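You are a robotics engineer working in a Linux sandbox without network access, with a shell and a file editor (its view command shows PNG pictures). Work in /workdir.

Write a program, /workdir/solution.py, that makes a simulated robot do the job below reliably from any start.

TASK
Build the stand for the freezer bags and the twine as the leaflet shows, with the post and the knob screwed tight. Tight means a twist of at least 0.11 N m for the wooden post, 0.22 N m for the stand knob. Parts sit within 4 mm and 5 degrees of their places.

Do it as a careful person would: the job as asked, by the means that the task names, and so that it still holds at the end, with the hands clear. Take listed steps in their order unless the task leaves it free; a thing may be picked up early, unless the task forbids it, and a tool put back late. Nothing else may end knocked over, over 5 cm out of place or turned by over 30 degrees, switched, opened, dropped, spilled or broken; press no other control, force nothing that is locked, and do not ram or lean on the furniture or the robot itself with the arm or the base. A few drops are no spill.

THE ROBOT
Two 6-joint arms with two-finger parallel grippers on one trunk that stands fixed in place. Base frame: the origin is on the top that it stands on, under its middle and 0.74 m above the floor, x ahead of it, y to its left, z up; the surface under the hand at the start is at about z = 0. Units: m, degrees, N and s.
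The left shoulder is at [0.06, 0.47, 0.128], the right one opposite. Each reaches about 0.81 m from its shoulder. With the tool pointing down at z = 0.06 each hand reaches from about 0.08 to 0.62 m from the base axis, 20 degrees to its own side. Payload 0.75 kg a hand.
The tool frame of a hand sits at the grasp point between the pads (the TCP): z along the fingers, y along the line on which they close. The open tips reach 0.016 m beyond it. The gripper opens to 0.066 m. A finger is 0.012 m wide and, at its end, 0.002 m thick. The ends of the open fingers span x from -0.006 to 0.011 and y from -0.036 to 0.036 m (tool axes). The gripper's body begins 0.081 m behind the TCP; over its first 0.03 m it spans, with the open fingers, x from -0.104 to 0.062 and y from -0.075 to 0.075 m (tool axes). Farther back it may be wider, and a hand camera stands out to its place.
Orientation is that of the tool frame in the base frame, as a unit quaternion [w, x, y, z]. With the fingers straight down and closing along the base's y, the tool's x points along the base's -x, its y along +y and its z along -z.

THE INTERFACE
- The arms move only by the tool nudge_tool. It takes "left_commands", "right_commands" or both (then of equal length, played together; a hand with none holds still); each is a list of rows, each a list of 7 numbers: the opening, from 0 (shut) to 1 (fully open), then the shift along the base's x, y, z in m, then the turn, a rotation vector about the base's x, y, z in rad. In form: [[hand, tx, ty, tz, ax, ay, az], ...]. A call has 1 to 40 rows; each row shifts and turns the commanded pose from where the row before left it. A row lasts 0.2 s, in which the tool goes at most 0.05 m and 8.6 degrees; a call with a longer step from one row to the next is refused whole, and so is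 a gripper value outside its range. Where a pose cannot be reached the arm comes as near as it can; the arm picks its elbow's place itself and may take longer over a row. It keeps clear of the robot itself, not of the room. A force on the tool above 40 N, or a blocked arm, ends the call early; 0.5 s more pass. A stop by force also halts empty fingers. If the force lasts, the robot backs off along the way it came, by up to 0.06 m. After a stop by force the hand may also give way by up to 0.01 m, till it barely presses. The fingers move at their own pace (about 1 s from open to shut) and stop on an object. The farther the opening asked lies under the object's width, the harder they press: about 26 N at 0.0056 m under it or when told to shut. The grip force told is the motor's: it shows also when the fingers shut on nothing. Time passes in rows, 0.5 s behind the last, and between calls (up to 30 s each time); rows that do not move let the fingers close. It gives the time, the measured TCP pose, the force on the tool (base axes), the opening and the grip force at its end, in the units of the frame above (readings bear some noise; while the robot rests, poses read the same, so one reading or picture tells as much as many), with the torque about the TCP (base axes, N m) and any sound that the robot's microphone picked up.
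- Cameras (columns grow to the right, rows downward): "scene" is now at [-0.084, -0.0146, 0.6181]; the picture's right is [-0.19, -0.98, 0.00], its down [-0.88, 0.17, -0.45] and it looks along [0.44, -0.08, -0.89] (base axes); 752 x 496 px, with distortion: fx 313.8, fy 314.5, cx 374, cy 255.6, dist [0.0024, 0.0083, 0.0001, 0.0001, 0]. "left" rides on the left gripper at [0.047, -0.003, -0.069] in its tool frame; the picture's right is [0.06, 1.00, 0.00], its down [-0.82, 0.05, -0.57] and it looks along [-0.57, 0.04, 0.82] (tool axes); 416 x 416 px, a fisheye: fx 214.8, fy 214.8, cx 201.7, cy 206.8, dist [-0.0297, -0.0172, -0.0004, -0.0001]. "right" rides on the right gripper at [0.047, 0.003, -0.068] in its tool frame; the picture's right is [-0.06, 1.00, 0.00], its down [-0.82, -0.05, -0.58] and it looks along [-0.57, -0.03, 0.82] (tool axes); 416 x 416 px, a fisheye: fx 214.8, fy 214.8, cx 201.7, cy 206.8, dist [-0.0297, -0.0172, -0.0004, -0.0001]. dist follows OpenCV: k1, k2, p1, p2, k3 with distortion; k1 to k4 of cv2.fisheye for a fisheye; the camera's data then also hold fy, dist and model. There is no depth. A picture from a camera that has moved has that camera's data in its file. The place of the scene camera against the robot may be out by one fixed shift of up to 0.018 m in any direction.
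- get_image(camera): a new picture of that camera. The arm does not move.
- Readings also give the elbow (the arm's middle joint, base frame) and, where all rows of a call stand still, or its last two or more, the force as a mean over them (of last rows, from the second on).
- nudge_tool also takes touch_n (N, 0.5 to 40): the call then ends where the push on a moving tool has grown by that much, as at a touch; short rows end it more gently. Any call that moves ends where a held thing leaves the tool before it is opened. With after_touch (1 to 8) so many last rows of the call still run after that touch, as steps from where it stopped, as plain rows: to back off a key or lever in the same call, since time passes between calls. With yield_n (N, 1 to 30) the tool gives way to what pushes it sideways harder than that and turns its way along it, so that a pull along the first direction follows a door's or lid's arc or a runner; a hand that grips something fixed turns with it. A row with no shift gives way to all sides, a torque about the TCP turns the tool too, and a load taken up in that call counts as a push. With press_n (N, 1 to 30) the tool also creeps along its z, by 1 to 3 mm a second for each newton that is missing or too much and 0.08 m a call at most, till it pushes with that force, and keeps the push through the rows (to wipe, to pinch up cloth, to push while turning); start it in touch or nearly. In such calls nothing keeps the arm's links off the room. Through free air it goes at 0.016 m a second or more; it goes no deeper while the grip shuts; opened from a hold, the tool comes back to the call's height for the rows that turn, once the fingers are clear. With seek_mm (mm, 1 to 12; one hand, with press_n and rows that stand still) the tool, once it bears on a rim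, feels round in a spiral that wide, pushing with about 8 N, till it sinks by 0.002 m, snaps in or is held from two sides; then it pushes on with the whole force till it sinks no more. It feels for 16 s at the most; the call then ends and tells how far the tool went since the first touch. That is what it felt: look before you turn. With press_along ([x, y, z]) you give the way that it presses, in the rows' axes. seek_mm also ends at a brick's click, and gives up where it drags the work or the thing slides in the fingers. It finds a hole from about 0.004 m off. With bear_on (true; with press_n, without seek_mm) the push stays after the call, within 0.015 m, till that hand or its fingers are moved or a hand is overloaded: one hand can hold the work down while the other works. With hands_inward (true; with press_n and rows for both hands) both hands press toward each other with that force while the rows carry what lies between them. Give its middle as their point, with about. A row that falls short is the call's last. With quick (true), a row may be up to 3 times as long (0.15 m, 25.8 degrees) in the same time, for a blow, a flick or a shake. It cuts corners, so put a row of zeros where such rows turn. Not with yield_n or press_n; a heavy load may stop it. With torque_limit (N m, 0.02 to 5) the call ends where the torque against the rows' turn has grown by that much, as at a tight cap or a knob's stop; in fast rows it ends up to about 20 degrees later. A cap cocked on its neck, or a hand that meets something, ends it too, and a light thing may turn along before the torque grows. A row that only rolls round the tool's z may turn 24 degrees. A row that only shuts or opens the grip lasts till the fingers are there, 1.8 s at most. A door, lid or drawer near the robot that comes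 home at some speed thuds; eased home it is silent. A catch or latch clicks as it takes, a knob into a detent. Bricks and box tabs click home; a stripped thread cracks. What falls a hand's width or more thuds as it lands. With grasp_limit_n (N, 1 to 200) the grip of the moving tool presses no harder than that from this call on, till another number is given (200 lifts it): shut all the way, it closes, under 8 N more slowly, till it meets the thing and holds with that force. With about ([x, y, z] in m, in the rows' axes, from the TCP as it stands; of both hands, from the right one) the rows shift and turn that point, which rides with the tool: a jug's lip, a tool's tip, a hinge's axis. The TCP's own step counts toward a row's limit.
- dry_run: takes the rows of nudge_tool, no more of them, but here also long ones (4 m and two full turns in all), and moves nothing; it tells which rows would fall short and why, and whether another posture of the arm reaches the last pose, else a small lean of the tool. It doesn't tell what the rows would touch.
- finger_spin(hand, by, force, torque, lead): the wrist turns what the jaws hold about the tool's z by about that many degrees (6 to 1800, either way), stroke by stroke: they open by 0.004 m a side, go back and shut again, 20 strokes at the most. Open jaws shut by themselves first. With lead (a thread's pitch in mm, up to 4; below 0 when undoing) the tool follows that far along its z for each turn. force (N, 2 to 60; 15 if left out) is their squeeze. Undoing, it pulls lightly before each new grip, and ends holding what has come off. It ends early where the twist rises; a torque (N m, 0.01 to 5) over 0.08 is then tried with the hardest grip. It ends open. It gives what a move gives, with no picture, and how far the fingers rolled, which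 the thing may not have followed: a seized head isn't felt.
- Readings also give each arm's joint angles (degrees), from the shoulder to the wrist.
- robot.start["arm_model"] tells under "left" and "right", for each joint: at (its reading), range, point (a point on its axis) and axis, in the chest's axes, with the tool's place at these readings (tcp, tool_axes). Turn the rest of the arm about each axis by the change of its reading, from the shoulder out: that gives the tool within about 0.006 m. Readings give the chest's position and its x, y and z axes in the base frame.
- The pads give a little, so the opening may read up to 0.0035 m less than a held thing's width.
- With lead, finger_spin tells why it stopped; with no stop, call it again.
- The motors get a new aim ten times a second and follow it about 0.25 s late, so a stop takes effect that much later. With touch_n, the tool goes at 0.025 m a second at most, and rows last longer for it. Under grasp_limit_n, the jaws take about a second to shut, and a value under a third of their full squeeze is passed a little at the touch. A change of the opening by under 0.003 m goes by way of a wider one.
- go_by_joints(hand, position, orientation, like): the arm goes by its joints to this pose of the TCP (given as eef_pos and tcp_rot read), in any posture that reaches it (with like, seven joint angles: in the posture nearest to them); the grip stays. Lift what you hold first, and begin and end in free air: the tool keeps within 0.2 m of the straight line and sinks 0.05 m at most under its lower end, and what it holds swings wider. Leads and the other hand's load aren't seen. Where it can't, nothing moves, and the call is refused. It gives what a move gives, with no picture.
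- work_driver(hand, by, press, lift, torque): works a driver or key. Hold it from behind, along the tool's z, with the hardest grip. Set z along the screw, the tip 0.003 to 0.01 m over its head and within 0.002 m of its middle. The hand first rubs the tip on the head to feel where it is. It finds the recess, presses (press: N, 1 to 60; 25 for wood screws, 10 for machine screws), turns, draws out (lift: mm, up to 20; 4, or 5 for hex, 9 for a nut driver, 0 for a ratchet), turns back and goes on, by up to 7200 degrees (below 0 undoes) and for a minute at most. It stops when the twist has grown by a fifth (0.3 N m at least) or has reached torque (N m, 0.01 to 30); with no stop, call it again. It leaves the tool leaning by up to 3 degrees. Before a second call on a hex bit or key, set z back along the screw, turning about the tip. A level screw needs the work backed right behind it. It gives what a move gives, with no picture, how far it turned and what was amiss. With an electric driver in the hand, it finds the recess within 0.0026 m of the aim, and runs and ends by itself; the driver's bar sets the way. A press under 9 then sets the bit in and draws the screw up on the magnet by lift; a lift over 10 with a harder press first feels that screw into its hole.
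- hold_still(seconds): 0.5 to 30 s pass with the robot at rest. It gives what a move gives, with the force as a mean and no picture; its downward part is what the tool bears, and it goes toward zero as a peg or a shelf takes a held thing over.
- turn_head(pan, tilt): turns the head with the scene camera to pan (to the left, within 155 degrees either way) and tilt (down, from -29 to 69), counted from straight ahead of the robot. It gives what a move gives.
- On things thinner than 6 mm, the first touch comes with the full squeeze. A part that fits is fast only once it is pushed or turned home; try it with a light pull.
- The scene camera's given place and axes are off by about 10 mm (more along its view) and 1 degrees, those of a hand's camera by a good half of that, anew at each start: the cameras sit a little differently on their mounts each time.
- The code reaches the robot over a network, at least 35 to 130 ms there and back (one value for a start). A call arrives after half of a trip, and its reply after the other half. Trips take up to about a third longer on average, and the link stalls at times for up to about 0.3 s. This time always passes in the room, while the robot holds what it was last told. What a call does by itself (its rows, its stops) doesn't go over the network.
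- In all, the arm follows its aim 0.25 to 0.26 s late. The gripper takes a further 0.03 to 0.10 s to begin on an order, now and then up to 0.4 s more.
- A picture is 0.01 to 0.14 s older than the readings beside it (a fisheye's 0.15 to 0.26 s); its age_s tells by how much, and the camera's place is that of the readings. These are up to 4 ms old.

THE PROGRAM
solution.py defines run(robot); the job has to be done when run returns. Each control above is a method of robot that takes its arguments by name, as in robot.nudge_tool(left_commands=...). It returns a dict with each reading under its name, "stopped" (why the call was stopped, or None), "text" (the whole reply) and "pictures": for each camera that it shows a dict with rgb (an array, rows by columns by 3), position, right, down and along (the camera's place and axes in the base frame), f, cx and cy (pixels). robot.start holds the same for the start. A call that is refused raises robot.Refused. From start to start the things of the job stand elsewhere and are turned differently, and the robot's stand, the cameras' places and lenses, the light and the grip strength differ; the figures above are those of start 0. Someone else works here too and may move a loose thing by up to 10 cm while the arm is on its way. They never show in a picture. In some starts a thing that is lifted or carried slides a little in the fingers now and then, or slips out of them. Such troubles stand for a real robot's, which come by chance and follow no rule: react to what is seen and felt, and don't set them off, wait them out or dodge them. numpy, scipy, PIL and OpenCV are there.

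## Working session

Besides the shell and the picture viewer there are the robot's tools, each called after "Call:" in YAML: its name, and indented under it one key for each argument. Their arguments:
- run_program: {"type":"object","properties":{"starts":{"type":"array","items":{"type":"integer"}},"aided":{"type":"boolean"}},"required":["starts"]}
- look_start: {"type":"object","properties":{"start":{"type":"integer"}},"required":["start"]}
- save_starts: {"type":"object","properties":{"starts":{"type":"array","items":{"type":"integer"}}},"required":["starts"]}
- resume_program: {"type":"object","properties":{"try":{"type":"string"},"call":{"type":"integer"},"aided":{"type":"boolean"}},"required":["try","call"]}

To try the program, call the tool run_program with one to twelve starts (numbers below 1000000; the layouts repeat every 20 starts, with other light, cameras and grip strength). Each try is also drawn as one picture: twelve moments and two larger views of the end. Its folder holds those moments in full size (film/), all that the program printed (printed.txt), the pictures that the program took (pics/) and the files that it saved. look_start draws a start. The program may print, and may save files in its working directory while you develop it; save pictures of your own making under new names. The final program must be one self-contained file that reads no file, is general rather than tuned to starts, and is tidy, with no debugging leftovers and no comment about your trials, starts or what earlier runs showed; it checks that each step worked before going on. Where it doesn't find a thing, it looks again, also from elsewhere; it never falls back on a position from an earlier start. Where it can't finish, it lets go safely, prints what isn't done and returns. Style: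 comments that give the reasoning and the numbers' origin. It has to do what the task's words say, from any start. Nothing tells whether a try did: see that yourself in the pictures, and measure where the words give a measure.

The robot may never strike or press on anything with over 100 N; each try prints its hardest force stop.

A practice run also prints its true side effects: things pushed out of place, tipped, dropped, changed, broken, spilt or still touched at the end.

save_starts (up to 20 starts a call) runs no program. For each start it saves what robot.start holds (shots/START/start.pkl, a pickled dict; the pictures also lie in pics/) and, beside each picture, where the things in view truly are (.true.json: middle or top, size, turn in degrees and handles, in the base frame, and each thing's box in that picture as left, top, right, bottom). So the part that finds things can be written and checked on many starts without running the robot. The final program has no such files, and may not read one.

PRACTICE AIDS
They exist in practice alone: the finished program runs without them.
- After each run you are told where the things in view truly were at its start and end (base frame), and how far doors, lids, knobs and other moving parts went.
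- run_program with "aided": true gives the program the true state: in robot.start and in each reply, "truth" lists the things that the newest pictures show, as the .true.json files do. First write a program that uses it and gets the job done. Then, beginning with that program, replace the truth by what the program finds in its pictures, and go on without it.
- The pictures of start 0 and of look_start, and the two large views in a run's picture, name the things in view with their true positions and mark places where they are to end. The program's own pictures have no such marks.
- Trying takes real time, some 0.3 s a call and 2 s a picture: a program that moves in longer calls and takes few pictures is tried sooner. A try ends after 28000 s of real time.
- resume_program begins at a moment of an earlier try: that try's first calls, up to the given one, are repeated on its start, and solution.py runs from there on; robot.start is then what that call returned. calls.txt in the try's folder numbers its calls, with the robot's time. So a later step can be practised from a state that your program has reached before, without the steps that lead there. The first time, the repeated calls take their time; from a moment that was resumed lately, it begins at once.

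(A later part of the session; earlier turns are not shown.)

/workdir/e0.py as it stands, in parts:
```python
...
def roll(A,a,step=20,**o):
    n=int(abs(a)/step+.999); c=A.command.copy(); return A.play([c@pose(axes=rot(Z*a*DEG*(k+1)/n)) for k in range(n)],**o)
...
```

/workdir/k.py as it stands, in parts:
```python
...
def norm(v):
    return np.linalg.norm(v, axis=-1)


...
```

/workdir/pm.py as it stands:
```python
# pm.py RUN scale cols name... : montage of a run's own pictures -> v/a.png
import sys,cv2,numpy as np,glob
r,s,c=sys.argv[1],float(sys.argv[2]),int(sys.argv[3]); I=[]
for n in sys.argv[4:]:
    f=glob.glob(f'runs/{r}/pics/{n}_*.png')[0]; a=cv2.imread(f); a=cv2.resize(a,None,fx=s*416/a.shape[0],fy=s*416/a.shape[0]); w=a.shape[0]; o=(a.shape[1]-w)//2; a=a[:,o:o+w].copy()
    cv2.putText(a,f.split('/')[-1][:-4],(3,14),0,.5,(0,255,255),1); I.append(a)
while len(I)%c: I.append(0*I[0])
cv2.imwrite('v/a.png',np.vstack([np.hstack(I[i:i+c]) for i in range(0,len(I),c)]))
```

View /workdir/v/a.png

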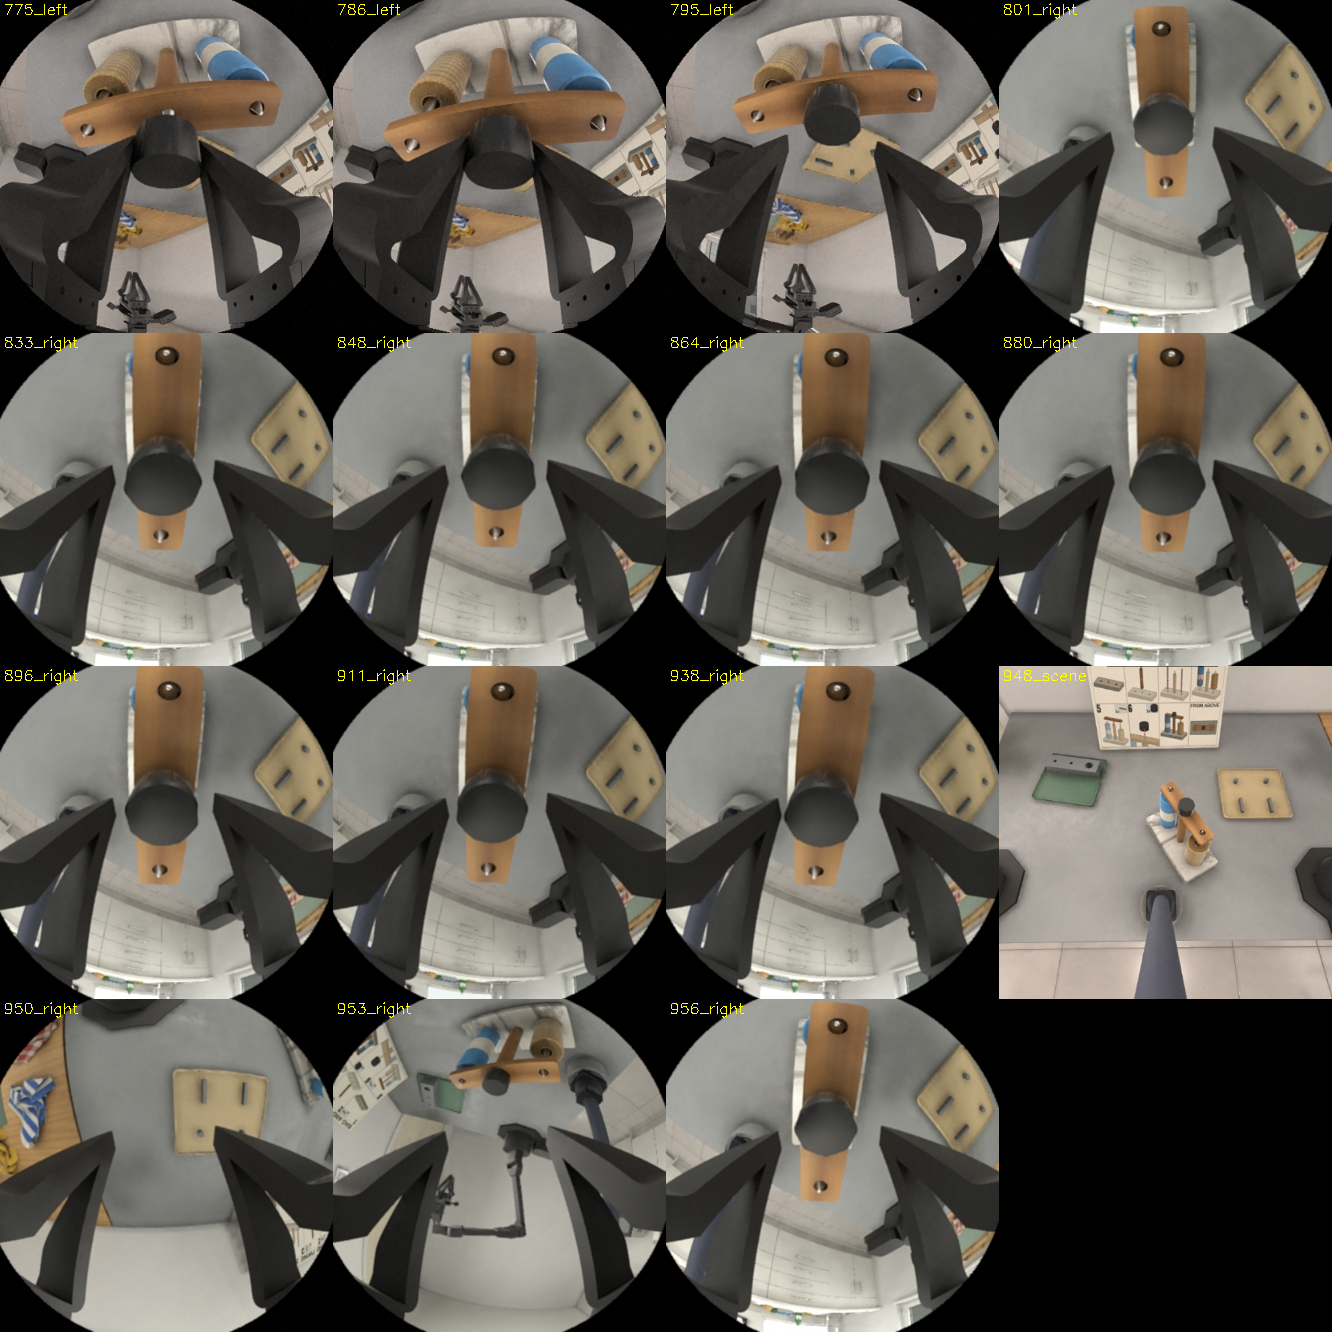

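```bash
cd /workdir && python pm.py 062_start1002 1 3 801 956 1006 && grep -n "^STROKE\|^PITCH\|^FINGERTIP" solution.py; sed -n '1001,1147p' solution.py; sed -n '1181,1236p' solution.py; sed -n '1539,1560p' solution.py
```

```text
1400:STROKE = 145 * DEG
1401:PITCH = 0.00125  # of the studs' M8 thread
    def read(self):
        quaternion = np.roll(self.link.reading[self.side + "_tcp_rot"], -1)
        return pose(self.link.reading[self.side + "_eef_pos"], Rotation.from_quat(quaternion).as_matrix())

    @property
    def angles(self):
        return joints(self.side, self.read)

    @property
    def width(self):
        return self.link.reading[self.side + "_grip_width"]

    @property
    def twist(self):
        """The torque with which the tool turns what it holds clockwise."""
        return -np.dot(self.link.reading[self.side + "_wrist_torque"], self.read[:3, 2])

    @property
    def tool(self):
        return self.frames(self.angles)[-1] @ self.trim

    def frames(self, q):
        return shifted(np.array(chain(self.side, q + self.error[:6])), self.error[6:])

    def motors(self, tool):
        """The joint readings at which the tool truly has this pose."""
        return joints(self.side, shifted(tool @ inv(self.trim), -self.error[6:])) - self.error[:6]

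    def bearing(self, point):
        return heading(point - SHOULDERS[self.side])

    def balls(self, q, width, loaded=True, links=(2,)):
        """Spheres that cover the hand, its load and the forearm (link 2) at joint readings q."""
        frames, finger = self.frames(q), FINGER_BALLS + [0, width / 2, 0, 0]
        sets = [(frames[5], np.vstack([finger, finger * [1, -1, 1, 1], HAND_BALLS]))]
        sets += [(frames[index], LINK_BALLS) for index in links]
        if loaded and self.load:
            sets.append((frames[5] @ self.grip, self.load.shape.balls()))
        return (np.concatenate([apply(T, rows[:, :3]) for T, rows in sets], -2),
                np.concatenate([rows[:, 3] for _, rows in sets]))

    def sensitivity(self, pivot):
        """How the camera's pose, as a step about the pivot, changes with the error."""
        frames = self.frames(self.angles)
        axes, points = np.einsum("nij,nj->ni", frames[:, :3, :3], JOINT_AXES), frames[:, :3, 3]
        return np.block([[np.cross(axes, pivot - points).T, np.eye(3)], [axes.T, np.zeros((3, 3))]])

    def look(self):
        view = self.link.picture(self.side)
        view.pose = self.tool @ self.mount
        Fingers(self.width).hide(view, self.tool)
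        return view

    def play(self, commands):
        """Runs commanded poses as rows."""
        for start in range(0, len(commands), 40):
            rows, last = [], self.command
            for command in commands[start:start + 40]:
                rows.append([self.opening / FULL_OPENING, *gap(last, command, last[:3, 3]).tolist()])
                last = command
            reply = self.link.call("nudge_tool", **{self.side + "_commands": rows})
            stopped = reply["stopped"] or "".join(key for key in reply if "out of reach" in key)
            self.command = last
            if stopped:
                self.anchor()
                raise Trouble(f"the {self.side} arm stopped: {stopped}")

    def anchor(self):
        """Sets the command outright. Rows only change it, and after a stop it is known but roughly."""
        self.command = shifted(self.read, Z * 0.006)  # the tool hangs about that far under it
        self.link.call("go_by_joints", hand=self.side, position=self.command[:3, 3].tolist(),
                       orientation=list(self.link.reading[self.side + "_tcp_rot"]))

    def slack(self, q):
        """How far each joint's command has to lead for it to turn backward, and forward.

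        As measured in slow moves: shoulder and elbow are lifted against a friction that grows
        with the hand's overhang, and come down almost by themselves."""
        places = self.frames(q)[:, :3, 3]
        overhangs = norm((places[4:].mean(0) - places[1:3]) * FLAT)
        return (-np.r_[0.1, [3.6, 2.9] * overhangs, 0.1, 0.15, 0.1] * DEG,
                np.r_[0.1, -0.7 * overhangs, 0.1, 0.15, 0.1] * DEG)

    def drive(self, q, pace):
        """Takes all joints' commands evenly to q, by at most pace (m) and 7.5 degrees a row."""
        ends = joints(self.side, self.command), q
        way = forward(self.side, np.linspace(*ends, 11))
        steps = np.array([gap(a, b, a[:3, 3]) for a, b in zip(way, way[1:])])
        count = int(10 * max(norm(steps[:, :3]).max() / pace, norm(steps[:, 3:]).max() / (7.5 * DEG))) + 1
        self.play(forward(self.side, np.linspace(*ends, count + 1)[1:]))

    def swing_to(self, q):
        """A long move through free air, to the joint readings q."""
        self.drive(q + np.where(q < self.angles, *self.slack(q)), 0.025)

    def creep(self, step, pivot):
        """A short move (see moved). A joint that has to turn about gets its whole lead at once."""
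        q, goal = self.angles, self.motors(moved(self.tool, step, pivot))
        lead, (backward, onward) = joints(self.side, self.command) - q, self.slack(q)
        self.drive(goal + np.where(goal < q, np.minimum(lead, backward), np.maximum(lead, onward)), 0.007)

    def relax(self):
        """Takes off whatever the tool pushes with."""
        self.drive(self.angles + np.mean(self.slack(self.angles), 0), 0.007)

    def settle(self, tool, point=(0, 0, 0), within=0.001):
        """Edges sideways till a point of the tool frame is right over or under where it has to go."""
        tool = shifted(tool, Z * (apply(self.tool, point) - apply(tool, point)))
        for _ in range(14):
            pivot = apply(self.tool, point)
            step = gap(self.tool, tool, pivot)
            if norm(step[:2]) < within and norm(step[3:]) < 0.4 * DEG + 4 * within:
                break
            self.creep(0.8 * step, pivot)

    def glide(self, tool, point=(0, 0, 0)):
        """Goes straight up or down to a pose, steering a point of the tool frame.

        Friction shows as up to 5 N on the way down, so 8 N mean that something bears the tool.
        Then, or if the tool does not follow, the push is taken off and the result is False."""
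        way = np.sign(apply(tool, point)[2] - apply(self.tool, point)[2])
        gone = behind = borne = 0
        while behind < 0.015 and borne < 8:
            pivot = apply(self.tool, point)
            step = gap(self.tool, tool, pivot)
            left = way * step[2]
            if left < 0.001:
                return True
            # Short strides at the start, and at the end of a way down.
            stride = min(np.clip(gone / 2 if way > 0 else min(gone, left / 2), 0.003, 0.012), max(left, 0.002))
            self.creep(np.r_[0.7 * step[:2], way * stride, 0.7 * step[3:]], pivot)
            went = way * (apply(self.tool, point)[2] - pivot[2])
            gone, behind = gone + went, 0 if went > 0.5 * stride else behind + min(stride - went, stride)
            borne = self.link.reading[self.side + "_force"][2] if way < 0 else 0
        self.relax()
        return False

    def roll_to(self, angle, pace=20 * DEG):
        """Rolls the wrist alone, to a reading of its joint."""
        change = angle - joints(self.side, self.command)[5]
        self.play(self.command @ spin(Z, np.linspace(0, change, int(abs(change) / pace) + 2)[1:]))

    def jaws(self, opening):
        if abs(opening - self.opening) > 0.001:
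            self.opening = float(opening)
            self.play([self.command] * 3)

class Bearings:
    """A Kalman filter over the stand's place and the errors of all three cameras.

    The base is large, sharp-edged and level, so each sight of it says where a camera truly is."""

    def __init__(self, stand, cameras):
        self.stand = stand
        self.covariance = np.diag(np.concatenate([np.zeros(3)] + [c.SPREAD for c in cameras]) ** 2)
        ends = 3 + np.cumsum([len(c.SPREAD) for c in cameras])
        self.slots = {c: slice(end - len(c.SPREAD), end) for c, end in zip(cameras, ends)}

    def sight(self, camera, view, screens, drifts=(0.0003, 0.015)):
        """Takes in a view of the stand and corrects the view's pose. False if it isn't there.

        The stand is loose; it is allowed the first of the drifts (m) that explains the view."""
        trim, camera.trim = camera.trim, np.eye(4)
        view.pose = camera.tool @ camera.mount
        pivot = self.stand.foot.copy()
        H = np.zeros((6, len(self.covariance)))
        H[[0, 1, 5], [0, 1, 2]] = 1
        H[:, self.slots[camera]] = -camera.sensitivity(pivot)
        # What the error model leaves over: 0.7 mm and 0.25 degrees at the tool.
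        lever = np.eye(6)
        lever[:3, 3:] = np.cross(np.eye(3), pivot - camera.tool[:3, 3]).T
        jitter = lever @ doubt(0.0007, 0.25 * DEG) @ lever.T
        for drift in drifts:
            covariance = self.covariance.copy()
            covariance[:3, :3] += np.diag([drift, drift, 2 * drift / MARBLE.length]) ** 2
            expected = H @ covariance @ H.T + jitter
            fit = search(view, self.stand.shape, self.stand.pose, expected, screens)
            noise = inv(fit.information + 1e-3 * fit.prior)
            measured, weight = noise @ (fit.information + fit.prior) @ fit.step, inv(expected + noise)
            # A corner of the stand confirms its place; to move it takes more. 28 is the chi-square
            # that six degrees of freedom pass once in 10000.
            if (fit.count > max(0.65 * fit.visible, 22) and measured @ weight @ measured < 28 if drift < 0.001
                    else fit.count > 35 and fit.support > 0.72):
                break
        else:
            camera.trim = trim
            view.pose = camera.tool @ camera.mount
            return False
        gain = covariance @ H.T @ weight
        change, self.covariance = gain @ measured, covariance - gain @ H @ covariance
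        self.stand.pose = moved(self.stand.pose, H[:, :3] @ change[:3], pivot)
        for other, slot in self.slots.items():
            other.error += change[slot]
        camera.trim = inv(camera.tool) @ self.stand.pose @ inv(fit.pose) @ view.pose @ inv(camera.mount)
        view.pose = camera.tool @ camera.mount
        return True


# ---------------------------------------------------------------- keeping clear

# A part waits this far over the stud, socket or rod that it is to go onto.
HOVER = 0.016
# The robot stops its arms about this far from its own body.
    def sight(self, view, needed=False):
        """Finds the stand in a view of this hand's camera, and tells whether it did. In plain view it has to."""
        arm = self.arm
        load = [Thing(arm.load.shape, arm.tool @ arm.grip)] if arm.load else []
        found = self.bearings.sight(arm, view, self.world.things(self.world.stand) + load)
        if not found and (needed or self.showing(view, arm.tool, self.world.stand) > 60):
            raise Trouble("the base is not where it was")
        return found

    def spot(self, view, part, shifts, tilt=DEG, least=0.5):
        """Finds a part close to where it is thought to be, and tells whether it did with the least support."""
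        turns = [tilt, tilt, 0 if part.upright(part.pose) else 3 * DEG]
        fit = search(view, part.shape, part.pose, doubt(shifts, turns), self.world.things(part),
                     apply(part.pose, part.middle))
        if fit.support > least:
            part.pose = fit.pose
        return fit.support > least

    def holds(self, width):
        # The pads give, so the opening reads up to 3.5 mm less than the width.
        return width - 0.0045 < self.arm.width < width + 0.002
```

View /workdir/v/a.png

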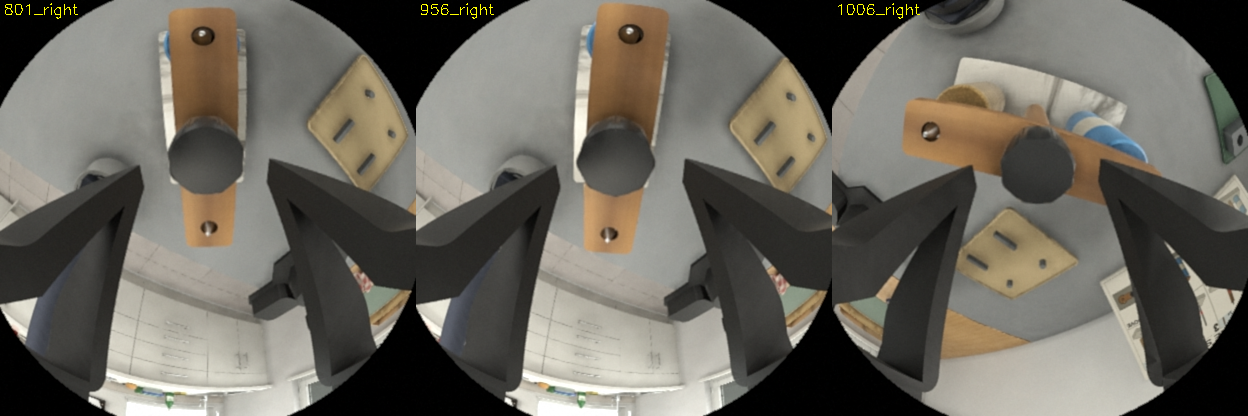

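```bash
cd /workdir && cat > probe_twist.py <<'EOF'
import numpy as np
from scipy.spatial.transform import Rotation
def run(robot):
    r = robot.start
    for k in range(5):
        z = Rotation.from_quat(np.roll(r["right_tcp_rot"], -1)).as_matrix()[:, 2]
        print(k, "twist %.3f" % -np.dot(r["right_wrist_torque"], z), "width", r["right_grip_width"], "grip", r["right_gripper_force"], "force", r["right_force"], "roll", r["right_joint angles"][-1])
        r = robot.nudge_tool(right_commands=[[0, 0, 0, 0, *(z * np.radians(4)).tolist()]])
EOF
cp probe_twist.py solution.py
```

```text
(no output)
```

Call:
resume_program:
  try: "062_start1002"
  call: 941

```text
start 1002: the program ran to its end; ended at 1198 s after 5 calls; force stops 0; side effects: bs knob is still touched; picture: runs/063_start1002/film.png
truly, at the start (base frame, m): marble base middle [0.189, -0.057, 0.02], turned 39.0 degrees; pointed rod middle [0.462, 0.344, 0.093], turned -99.0 degrees; pointed rod middle [0.453, 0.29, 0.093], turned -99.0 degrees; freezer bag roll middle [0.509, -0.338, 0.065], turned -100.0 degrees; twine spool middle [0.457, -0.165, 0.05], turned -24.0 degrees; wooden yoke middle [0.305, -0.295, 0.021], turned -90.0 degrees; wooden post middle [0.443, 0.231, 0.085], turned 81.0 degrees; stand knob middle [0.477, 0.087, 0.012], turned -170.0 degrees; post tray middle [0.413, 0.293, 0.017], turned -99.0 degrees; refill tray middle [0.355, -0.295, 0.01], turned -90.0 degrees; bag stand leaflet middle [0.644, 0.006, 0.133], turned -88.0 degrees
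truly, at the end (base frame, m): marble base middle [0.188, -0.06, 0.02], turned 24.0 degrees; pointed rod middle [0.13, -0.087, 0.095], turned -164.0 degrees; freezer bag roll middle [0.246, -0.034, 0.091], turned -66.0 degrees; twine spool middle [0.13, -0.088, 0.076], turned 1.0 degrees; wooden yoke middle [0.188, -0.062, 0.171], turned -156.0 degrees; wooden post middle [0.188, -0.061, 0.107], turned -55.0 degrees; stand knob middle [0.188, -0.061, 0.188], turned -12.0 degrees; post tray middle [0.413, 0.293, 0.017], turned -99.0 degrees; refill tray middle [0.355, -0.295, 0.01], turned -90.0 degrees
0 twist 0.438 width 0.0333 grip 32.6 force [0.1, 1.0, 0.3] roll 117.7
1 twist 0.628 width 0.0333 grip 33.2 force [1.1, -0.8, -0.2] roll 121.0
2 twist 0.711 width 0.0333 grip 32.6 force [2.7, 5.7, -0.8] roll 124.1
3 twist 0.524 width 0.0333 grip 33.2 force [1.4, 6.2, 0.2] roll 128.0
4 twist 0.290 width 0.0324 grip 32.6 force [0.8, 3.8, 0.9] roll 135.0
```

```bash
cd /workdir && cp final_v1.py solution.py && md5sum solution.py
```

```text
6760bf2ee236af1570307e56f60b1a5c  solution.py
```

```bash
cd /workdir && md5sum solution.py final_v1.py
```

```text
6760bf2ee236af1570307e56f60b1a5c  solution.py
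6760bf2ee236af1570307e56f60b1a5c  final_v1.py
```

Call:
run_program:
  starts: [1011,1012,1013,1014,1015,1016,1017,1018,1019,1020]

```text
start 1011: the program ran to its end; ended at 1041 s after 888 calls; force stops 0; side effects: none; picture: runs/064_start1011/film.png
truly, at the start (base frame, m): marble base middle [0.206, 0.061, 0.02], turned 133.0 degrees; pointed rod middle [0.378, 0.384, 0.093], turned -105.0 degrees; pointed rod middle [0.364, 0.332, 0.093], turned -105.0 degrees; freezer bag roll middle [0.445, -0.245, 0.065], turned -134.0 degrees; twine spool middle [0.156, -0.176, 0.05], turned 127.0 degrees; wooden yoke middle [0.255, -0.245, 0.021], turned -90.0 degrees; wooden post middle [0.349, 0.274, 0.085], turned 75.0 degrees; stand knob middle [0.427, 0.038, 0.012], turned 53.0 degrees; post tray middle [0.324, 0.338, 0.017], turned -105.0 degrees; refill tray middle [0.305, -0.245, 0.01], turned -90.0 degrees; blue dish cloth middle [0.24, -0.698, 0.019], its own corners [[0.335, -0.759, 0.004], [0.288, -0.667, 0.002], [0.203, -0.607, 0.001], [0.198, -0.808, 0.002]], 26% lying open
truly, at the end (base frame, m): marble base middle [0.205, 0.061, 0.02], turned 133.0 degrees; pointed rod middle [0.162, 0.108, 0.095], turned -166.0 degrees; pointed rod middle [0.249, 0.014, 0.095], turned -106.0 degrees; freezer bag roll middle [0.248, 0.013, 0.091], turned -91.0 degrees; twine spool middle [0.162, 0.106, 0.076], turned 126.0 degrees; wooden yoke middle [0.205, 0.061, 0.171], turned 132.0 degrees; wooden post middle [0.205, 0.061, 0.107], turned 73.0 degrees; stand knob middle [0.205, 0.061, 0.188], turned 19.0 degrees; post tray middle [0.324, 0.338, 0.017], turned -105.0 degrees; refill tray middle [0.305, -0.245, 0.01], turned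 -90.0 degrees; blue dish cloth middle [0.24, -0.698, 0.019], its own corners [[0.335, -0.759, 0.004], [0.288, -0.667, 0.002], [0.203, -0.607, 0.001], [0.198, -0.808, 0.002]], 26% lying open
The stand is built.

start 1012: the program ran to its end; ended at 1063 s after 896 calls; force stops 0; side effects: none; picture: runs/064_start1012/film.png
truly, at the start (base frame, m): marble base middle [0.221, 0.044, 0.02], turned 15.0 degrees; pointed rod middle [0.395, 0.3, 0.093], turned -126.0 degrees; pointed rod middle [0.363, 0.257, 0.093], turned -126.0 degrees; freezer bag roll middle [0.392, 0.072, 0.065], turned 23.0 degrees; twine spool middle [0.381, -0.158, 0.05], turned -38.0 degrees; wooden yoke middle [0.273, -0.338, 0.021], turned -72.0 degrees; wooden post middle [0.328, 0.208, 0.085], turned 54.0 degrees; stand knob middle [0.253, 0.259, 0.016], turned 157.0 degrees; post tray middle [0.329, 0.277, 0.017], turned -126.0 degrees; bag stand leaflet middle [0.594, 0.06, 0.133], turned -89.0 degrees; refill tray middle [0.321, -0.322, 0.01], turned -72.0 degrees
truly, at the end (base frame, m): marble base middle [0.221, 0.044, 0.02], turned 14.0 degrees; pointed rod middle [0.283, 0.06, 0.095], turned -128.0 degrees; pointed rod middle [0.159, 0.028, 0.095], turned 127.0 degrees; freezer bag roll middle [0.282, 0.06, 0.091], turned -39.0 degrees; twine spool middle [0.159, 0.028, 0.076], turned -24.0 degrees; wooden yoke middle [0.221, 0.044, 0.171], turned 14.0 degrees; wooden post middle [0.221, 0.044, 0.107], turned 67.0 degrees; stand knob middle [0.221, 0.044, 0.188], turned 112.0 degrees; refill tray middle [0.321, -0.322, 0.01], turned -72.0 degrees; post tray middle [0.329, 0.277, 0.017], turned -126.0 degrees; blue dish cloth middle [0.24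, -0.748, 0.019], its own corners [[0.335, -0.809, 0.004], [0.288, -0.716, 0.002], [0.203, -0.657, 0.001], [0.199, -0.858, 0.002]], 26% lying open
Trying again, since the knob is not where it was
The stand is built.

start 1013: the program ran to its end; ended at 1207 s after 1075 calls; force stops 0; side effects: none; picture: runs/064_start1013/film.png
truly, at the start (base frame, m): marble base middle [0.261, 0.011, 0.02], turned 53.0 degrees; pointed rod middle [0.297, 0.312, 0.093], turned -92.0 degrees; pointed rod middle [0.294, 0.259, 0.093], turned -92.0 degrees; freezer bag roll middle [0.366, -0.157, 0.065], turned -16.0 degrees; twine spool middle [0.377, -0.271, 0.05], turned 98.0 degrees; wooden yoke middle [0.205, -0.295, 0.021], turned -90.0 degrees; wooden post middle [0.292, 0.199, 0.085], turned 88.0 degrees; stand knob middle [0.391, 0.274, 0.012], turned 101.0 degrees; post tray middle [0.254, 0.256, 0.017], turned -92.0 degrees; bag stand leaflet middle [0.519, 0.009, 0.133], turned -93.0 degrees; refill tray middle [0.255, -0.295, 0.01], turned -90.0 degrees
truly, at the end (base frame, m): marble base middle [0.261, 0.011, 0.02], turned 52.0 degrees; pointed rod middle [0.3, 0.062, 0.095], turned -144.0 degrees; pointed rod middle [0.222, -0.04, 0.095], turned -160.0 degrees; freezer bag roll middle [0.3, 0.062, 0.091], turned -78.0 degrees; twine spool middle [0.222, -0.039, 0.076], turned 134.0 degrees; wooden yoke middle [0.262, 0.011, 0.171], turned 53.0 degrees; wooden post middle [0.261, 0.011, 0.107], turned 60.0 degrees; stand knob middle [0.261, 0.011, 0.188], turned 44.0 degrees; refill tray middle [0.255, -0.295, 0.01], turned -90.0 degrees; post tray middle [0.254, 0.256, 0.017], turned -92.0 degrees; blue dish cloth middle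 [0.19, -0.748, 0.019], its own corners [[0.285, -0.809, 0.004], [0.238, -0.716, 0.002], [0.153, -0.657, 0.001], [0.149, -0.858, 0.002]], 26% lying open
The stand is built.

start 1014: the program ran to its end; ended at 1036 s after 900 calls; force stops 0; side effects: none; picture: runs/064_start1014/film.png
truly, at the start (base frame, m): marble base middle [0.199, 0.061, 0.02], turned -29.0 degrees; pointed rod middle [0.337, 0.421, 0.093], turned -68.0 degrees; pointed rod middle [0.357, 0.372, 0.093], turned -68.0 degrees; freezer bag roll middle [0.167, -0.324, 0.065], turned -155.0 degrees; twine spool middle [0.377, -0.017, 0.05], turned 12.0 degrees; wooden yoke middle [0.295, -0.192, 0.021], turned -94.0 degrees; wooden post middle [0.38, 0.316, 0.085], turned 112.0 degrees; stand knob middle [0.401, 0.07, 0.012], turned -69.0 degrees; post tray middle [0.322, 0.353, 0.017], turned -68.0 degrees; blue dish cloth middle [0.24, -0.698, 0.019], its own corners [[0.335, -0.759, 0.004], [0.288, -0.667, 0.002], [0.203, -0.607, 0.001], [0.198, -0.808, 0.002]], 26% lying open; refill tray middle [0.344, -0.195, 0.01], turned -94.0 degrees
truly, at the end (base frame, m): marble base middle [0.199, 0.06, 0.02], turned -29.0 degrees; pointed rod middle [0.144, 0.092, 0.095], turned -142.0 degrees; pointed rod middle [0.255, 0.029, 0.095], turned -83.0 degrees; freezer bag roll middle [0.255, 0.028, 0.091], turned -4.0 degrees; twine spool middle [0.143, 0.09, 0.076], turned -15.0 degrees; wooden yoke middle [0.2, 0.059, 0.171], turned -30.0 degrees; wooden post middle [0.199, 0.06, 0.107], turned 82.0 degrees; stand knob middle [0.199, 0.06, 0.188], turned -115.0 degrees; post tray middle [0.322, 0.353, 0.017], turned -68.0 degrees; refill tray middle [0.344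, -0.195, 0.01], turned -94.0 degrees; blue dish cloth middle [0.24, -0.698, 0.019], its own corners [[0.335, -0.759, 0.004], [0.288, -0.667, 0.002], [0.203, -0.607, 0.001], [0.198, -0.808, 0.002]], 26% lying open
The stand is built.

start 1015: the program ran to its end; ended at 1131 s after 898 calls; force stops 0; side effects: none; picture: runs/064_start1015/film.png
truly, at the start (base frame, m): marble base middle [0.269, -0.069, 0.02], turned -133.0 degrees; pointed rod middle [0.294, 0.251, 0.093], turned -92.0 degrees; pointed rod middle [0.292, 0.197, 0.093], turned -92.0 degrees; freezer bag roll middle [0.092, -0.297, 0.065], turned -113.0 degrees; twine spool middle [0.394, -0.398, 0.05], turned 96.0 degrees; wooden yoke middle [0.205, -0.345, 0.021], turned -90.0 degrees; wooden post middle [0.291, 0.137, 0.085], turned 88.0 degrees; stand knob middle [0.385, 0.193, 0.012], turned 96.0 degrees; post tray middle [0.252, 0.194, 0.017], turned -92.0 degrees; bag stand leaflet middle [0.526, -0.046, 0.133], turned -90.0 degrees; refill tray middle [0.255, -0.345, 0.01], turned -90.0 degrees
truly, at the end (base frame, m): marble base middle [0.271, -0.074, 0.02], turned -136.0 degrees; pointed rod middle [0.317, -0.029, 0.095], turned -107.0 degrees; pointed rod middle [0.225, -0.118, 0.095], turned -166.0 degrees; freezer bag roll middle [0.316, -0.029, 0.091], turned -7.0 degrees; twine spool middle [0.227, -0.118, 0.076], turned 141.0 degrees; wooden yoke middle [0.272, -0.074, 0.171], turned -136.0 degrees; wooden post middle [0.271, -0.074, 0.107], turned -17.0 degrees; stand knob middle [0.271, -0.074, 0.188], turned 52.0 degrees; refill tray middle [0.255, -0.345, 0.01], turned -90.0 degrees; post tray middle [0.252, 0.194, 0.017], turned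 -92.0 degrees
The stand is built.

start 1016: the program ran to its end; ended at 1152 s after 927 calls; force stops 0; side effects: none; picture: runs/064_start1016/film.png
truly, at the start (base frame, m): marble base middle [0.231, -0.021, 0.02], turned -144.0 degrees; pointed rod middle [0.323, 0.29, 0.093], turned -86.0 degrees; pointed rod middle [0.327, 0.236, 0.093], turned -86.0 degrees; freezer bag roll middle [0.282, -0.203, 0.07], turned -103.0 degrees; twine spool middle [0.373, -0.226, 0.05], turned -39.0 degrees; wooden yoke middle [0.205, -0.289, 0.021], turned -84.0 degrees; wooden post middle [0.332, 0.177, 0.085], turned 94.0 degrees; stand knob middle [0.327, 0.398, 0.012], turned -45.0 degrees; post tray middle [0.288, 0.229, 0.017], turned -86.0 degrees; bag stand leaflet middle [0.532, -0.108, 0.133], turned -92.0 degrees; refill tray middle [0.255, -0.284, 0.01], turned -84.0 degrees
truly, at the end (base frame, m): marble base middle [0.231, -0.021, 0.02], turned -144.0 degrees; pointed rod middle [0.283, 0.016, 0.095], turned -125.0 degrees; pointed rod middle [0.18, -0.059, 0.095], turned -155.0 degrees; freezer bag roll middle [0.18, -0.059, 0.091], turned -69.0 degrees; twine spool middle [0.283, 0.016, 0.076], turned 147.0 degrees; wooden yoke middle [0.231, -0.021, 0.171], turned -145.0 degrees; wooden post middle [0.231, -0.021, 0.107], turned -12.0 degrees; stand knob middle [0.231, -0.021, 0.188], turned 93.0 degrees; refill tray middle [0.245, -0.289, 0.01], turned -88.0 degrees; post tray middle [0.288, 0.229, 0.017], turned -86.0 degrees; blue dish cloth middle [0.19, -0.748, 0.019], its own corners [[0.285, -0.809, 0.004], [0.238, -0.717, 0.002], [0.153, -0.657, 0.001], [0.148, -0.858, 0.002]], 26% lying open; bag stand leaflet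 middle [0.532, -0.108, 0.133], turned -92.0 degrees
The stand is built.

start 1017: the program ran to its end; ended at 1098 s after 881 calls; force stops 0; side effects: none; picture: runs/064_start1017/film.png
truly, at the start (base frame, m): marble base middle [0.286, 0.041, 0.02], turned 27.0 degrees; pointed rod middle [0.35, 0.365, 0.093], turned -85.0 degrees; pointed rod middle [0.354, 0.311, 0.093], turned -85.0 degrees; freezer bag roll middle [0.376, -0.376, 0.065], turned 72.0 degrees; twine spool middle [0.16, -0.127, 0.05], turned 14.0 degrees; wooden yoke middle [0.273, -0.207, 0.021], turned -87.0 degrees; wooden post middle [0.36, 0.251, 0.085], turned 95.0 degrees; stand knob middle [0.178, 0.22, 0.012], turned 106.0 degrees; post tray middle [0.315, 0.303, 0.017], turned -85.0 degrees; blue dish cloth middle [0.24, -0.698, 0.019], its own corners [[0.335, -0.759, 0.004], [0.288, -0.667, 0.002], [0.203, -0.607, 0.001], [0.198, -0.808, 0.002]], 26% lying open; refill tray middle [0.323, -0.204, 0.01], turned -87.0 degrees; bag stand leaflet middle [0.566, 0.102, 0.133], turned -97.0 degrees
truly, at the end (base frame, m): marble base middle [0.286, 0.041, 0.02], turned 27.0 degrees; pointed rod middle [0.343, 0.07, 0.095], turned -139.0 degrees; pointed rod middle [0.228, 0.013, 0.095], turned -93.0 degrees; freezer bag roll middle [0.228, 0.012, 0.091], turned -141.0 degrees; twine spool middle [0.343, 0.07, 0.076], turned -4.0 degrees; wooden yoke middle [0.285, 0.041, 0.171], turned 26.0 degrees; wooden post middle [0.286, 0.041, 0.107], turned 90.0 degrees; stand knob middle [0.286, 0.041, 0.188], turned 86.0 degrees; post tray middle [0.315, 0.303, 0.017], turned -85.0 degrees; refill tray middle [0.323, -0.204, 0.01], turned -87.0 degrees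; blue dish cloth middle [0.24, -0.698, 0.019], its own corners [[0.335, -0.759, 0.004], [0.288, -0.667, 0.002], [0.203, -0.607, 0.001], [0.198, -0.808, 0.002]], 26% lying open
The stand is built.

start 1018: the program ran to its end; ended at 1155 s after 979 calls; force stops 0; side effects: none; picture: runs/064_start1018/film.png
truly, at the start (base frame, m): marble base middle [0.322, -0.071, 0.02], turned -80.0 degrees; pointed rod middle [0.377, 0.263, 0.093], turned -80.0 degrees; pointed rod middle [0.386, 0.21, 0.093], turned -80.0 degrees; freezer bag roll middle [0.433, -0.408, 0.065], turned 82.0 degrees; twine spool middle [0.152, -0.13, 0.05], turned 137.0 degrees; wooden yoke middle [0.266, -0.361, 0.021], turned -96.0 degrees; wooden post middle [0.396, 0.151, 0.085], turned 100.0 degrees; stand knob middle [0.153, -0.018, 0.012], turned -176.0 degrees; post tray middle [0.348, 0.2, 0.017], turned -80.0 degrees; bag stand leaflet middle [0.584, -0.164, 0.133], turned -86.0 degrees; refill tray middle [0.316, -0.366, 0.01], turned -96.0 degrees
truly, at the end (base frame, m): marble base middle [0.271, -0.048, 0.02], turned -76.0 degrees; pointed rod middle [0.255, 0.014, 0.095], turned -128.0 degrees; pointed rod middle [0.286, -0.111, 0.095], turned -127.0 degrees; freezer bag roll middle [0.287, -0.111, 0.091], turned 126.0 degrees; twine spool middle [0.255, 0.016, 0.076], turned 151.0 degrees; wooden yoke middle [0.27, -0.049, 0.171], turned -76.0 degrees; wooden post middle [0.271, -0.048, 0.107], turned -5.0 degrees; stand knob middle [0.271, -0.048, 0.188], turned -31.0 degrees; refill tray middle [0.316, -0.366, 0.01], turned -96.0 degrees; post tray middle [0.348, 0.2, 0.017], turned -80.0 degrees; bag stand leaflet middle [0.584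, -0.164, 0.133], turned -86.0 degrees
Trying again, since the knob is not where it was
The stand is built.

start 1019: the program ran to its end; ended at 1069 s after 934 calls; force stops 0; side effects: none; picture: runs/064_start1019/film.png
truly, at the start (base frame, m): marble base middle [0.218, -0.001, 0.02], turned -159.0 degrees; pointed rod middle [0.302, 0.285, 0.093], turned -77.0 degrees; pointed rod middle [0.314, 0.232, 0.093], turned -77.0 degrees; freezer bag roll middle [0.276, -0.155, 0.065], turned 59.0 degrees; twine spool middle [0.127, -0.188, 0.05], turned -3.0 degrees; wooden yoke middle [0.212, -0.307, 0.021], turned -93.0 degrees; wooden post middle [0.327, 0.174, 0.085], turned 103.0 degrees; stand knob middle [0.284, 0.394, 0.012], turned 89.0 degrees; bag stand leaflet middle [0.505, -0.02, 0.133], turned -91.0 degrees; post tray middle [0.276, 0.22, 0.017], turned -77.0 degrees; refill tray middle [0.261, -0.31, 0.01], turned -93.0 degrees
truly, at the end (base frame, m): marble base middle [0.218, -0.001, 0.02], turned -159.0 degrees; pointed rod middle [0.278, 0.022, 0.095], turned -118.0 degrees; pointed rod middle [0.158, -0.024, 0.095], turned -103.0 degrees; freezer bag roll middle [0.157, -0.024, 0.091], turned 65.0 degrees; twine spool middle [0.278, 0.021, 0.076], turned -13.0 degrees; wooden yoke middle [0.218, -0.001, 0.171], turned -159.0 degrees; wooden post middle [0.218, -0.001, 0.107], turned 20.0 degrees; stand knob middle [0.218, -0.001, 0.188], turned -102.0 degrees; refill tray middle [0.261, -0.31, 0.01], turned -93.0 degrees; post tray middle [0.276, 0.22, 0.017], turned -77.0 degrees; blue dish cloth middle [0.19, -0.748, 0.019], its own corners [[0.285, -0.809, 0.004], [0.238, -0.716, 0.002], [0.153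, -0.657, 0.001], [0.149, -0.858, 0.002]], 26% lying open
The stand is built.

start 1020: the program ran to its end; ended at 1135 s after 949 calls; force stops 0; side effects: none; picture: runs/064_start1020/film.png
truly, at the start (base frame, m): marble base middle [0.208, -0.012, 0.02], turned -177.0 degrees; pointed rod middle [0.341, 0.272, 0.093], turned -80.0 degrees; pointed rod middle [0.351, 0.219, 0.093], turned -80.0 degrees; freezer bag roll middle [0.209, -0.163, 0.065], turned -21.0 degrees; twine spool middle [0.383, -0.13, 0.05], turned -17.0 degrees; wooden yoke middle [0.272, -0.363, 0.021], turned -96.0 degrees; wooden post middle [0.362, 0.16, 0.085], turned 100.0 degrees; stand knob middle [0.438, -0.03, 0.012], turned 102.0 degrees; post tray middle [0.312, 0.208, 0.017], turned -80.0 degrees; bag stand leaflet middle [0.591, -0.084, 0.133], turned -91.0 degrees; refill tray middle [0.322, -0.368, 0.01], turned -96.0 degrees
truly, at the end (base frame, m): marble base middle [0.208, -0.012, 0.02], turned -178.0 degrees; pointed rod middle [0.272, -0.009, 0.095], turned -138.0 degrees; pointed rod middle [0.144, -0.014, 0.095], turned -77.0 degrees; freezer bag roll middle [0.143, -0.015, 0.091], turned -48.0 degrees; twine spool middle [0.272, -0.009, 0.076], turned 12.0 degrees; wooden yoke middle [0.209, -0.013, 0.171], turned -178.0 degrees; wooden post middle [0.208, -0.012, 0.107], turned -16.0 degrees; stand knob middle [0.208, -0.012, 0.188], turned 118.0 degrees; refill tray middle [0.322, -0.368, 0.01], turned -96.0 degrees; post tray middle [0.312, 0.208, 0.017], turned -80.0 degrees
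The stand is built.
```

```bash
cd /workdir && cat > t_end.py <<'EOF'
import numpy as np, glob, cv2, os
# base xy, turn; rods; roll; spool; yoke xy, turn; post; knob   (mm, degrees; true end places of run 064)
D={1011:[(205,61,133),(162,108),(249,14),(248,13),(162,106),(205,61,132),(205,61),(205,61)],
1012:[(221,44,14),(283,60),(159,28),(282,60),(159,28),(221,44,14),(221,44),(221,44)],
1013:[(261,11,52),(300,62),(222,-40),(300,62),(222,-39),(262,11,53),(261,11),(261,11)],
1014:[(199,60,-29),(144,92),(255,29),(255,28),(143,90),(200,59,-30),(199,60),(199,60)],
1015:[(271,-74,-136),(317,-29),(225,-118),(316,-29),(227,-118),(272,-74,-136),(271,-74),(271,-74)],
1016:[(231,-21,-144),(283,16),(180,-59),(180,-59),(283,16),(231,-21,-145),(231,-21),(231,-21)],
1017:[(286,41,27),(343,70),(228,13),(228,12),(343,70),(285,41,26),(286,41),(286,41)],
1018:[(271,-48,-76),(255,14),(286,-111),(287,-111),(255,16),(270,-49,-76),(271,-48),(271,-48)],
1019:[(218,-1,-159),(278,22),(158,-24),(157,-24),(278,21),(218,-1,-159),(218,-1),(218,-1)],
1020:[(208,-12,-178),(272,-9),(144,-14),(143,-15),(272,-9),(209,-13,-178),(208,-12),(208,-12)]}
I=[]
for s,d in D.items():
    b=np.array(d[0][:2]); a=np.radians(d[0][2]); u=64*np.array([np.cos(a),np.sin(a)])
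    side=[min(np.linalg.norm(np.array(p)-b-k*u) for k in (1,-1)) for p in d[1:5]]
    mid=[np.linalg.norm(np.array(p[:2])-b) for p in d[5:]]
    print(s,'rods/roll/spool',np.round(side,1),'yoke/post/knob',np.round(mid,1),'yoke turn',d[5][2]-d[0][2])
    f=max(glob.glob(f'runs/064_start{s}/pics/*.png'),key=lambda f:int(os.path.basename(f).split('_')[0]))
    im=cv2.resize(cv2.imread(f),(300,300)); cv2.putText(im,str(s),(3,14),0,.5,(0,255,255),1); I.append(im)
cv2.imwrite('v/ends064.png',np.vstack([np.hstack(I[:5]),np.hstack(I[5:])]))
EOF
python t_end.py; md5sum solution.py runs/064_start1011/solution.py runs/062_start1001/solution.py; grep -n "open(\|truth\|imwrite\|pickle\|np.load" solution.py
```

```text
1011 rods/roll/spool [0.7 0.4 1.4 1.9] yoke/post/knob [0. 0. 0.] yoke turn -1
1012 rods/roll/spool [0.5 0.5 1.2 0.5] yoke/post/knob [0. 0. 0.] yoke turn 0
1013 rods/roll/spool [0.7 0.7 0.7 0.6] yoke/post/knob [1. 0. 0.] yoke turn 1
1014 rods/roll/spool [1.4 0.  1.  1. ] yoke/post/knob [1.4 0.  0. ] yoke turn -1
1015 rods/roll/spool [0.5 0.5 1.2 2.1] yoke/post/knob [1. 0. 0.] yoke turn 0
1016 rods/roll/spool [0.7 0.9 0.9 0.7] yoke/post/knob [0. 0. 0.] yoke turn -1
1017 rods/roll/spool [0.1 1.4 1.  0.1] yoke/post/knob [1. 0. 0.] yoke turn -1
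1018 rods/roll/spool [0.5 1.  1.  2. ] yoke/post/knob [1.4 0.  0. ] yoke turn 0
1019 rods/roll/spool [0.3 0.3 1.3 1. ] yoke/post/knob [0. 0. 0.] yoke turn 0
1020 rods/roll/spool [0.8 0.2 1.3 0.8] yoke/post/knob [1.4 0.  0. ] yoke turn 0
6760bf2ee236af1570307e56f60b1a5c  solution.py
6760bf2ee236af1570307e56f60b1a5c  runs/064_start1011/solution.py
6760bf2ee236af1570307e56f60b1a5c  runs/062_start1001/solution.py
```

View /workdir/v/ends064.png

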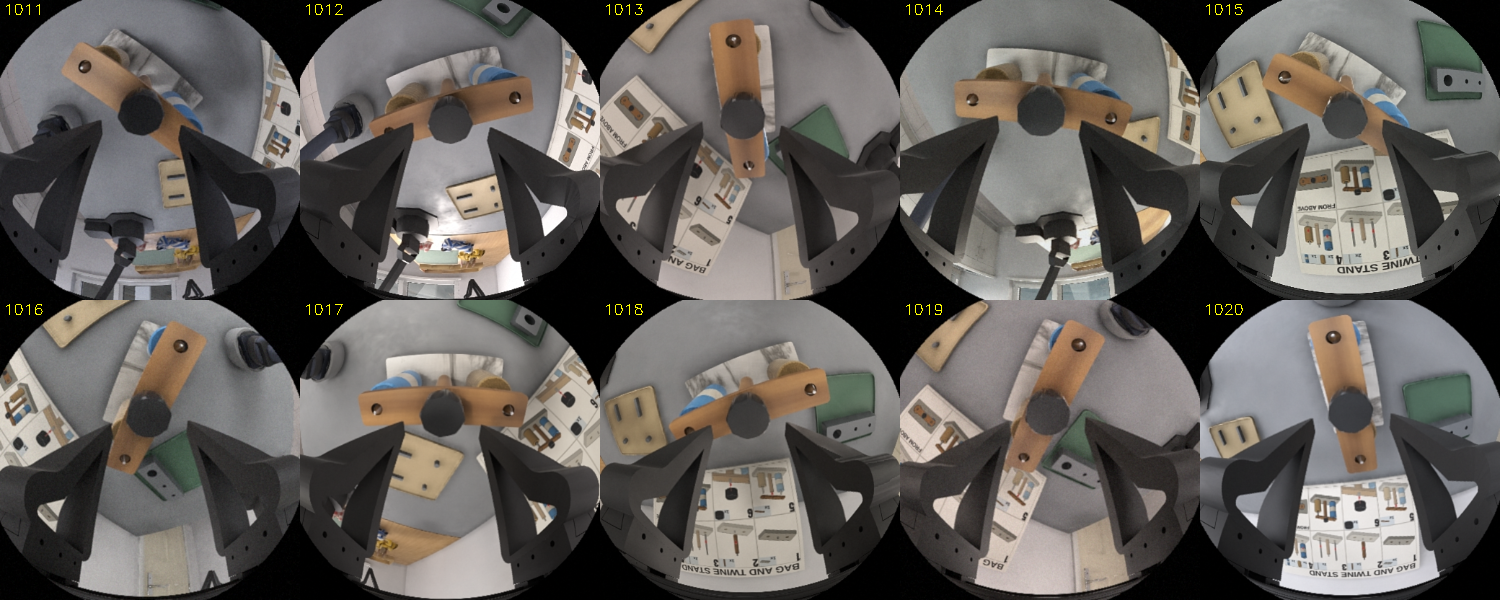

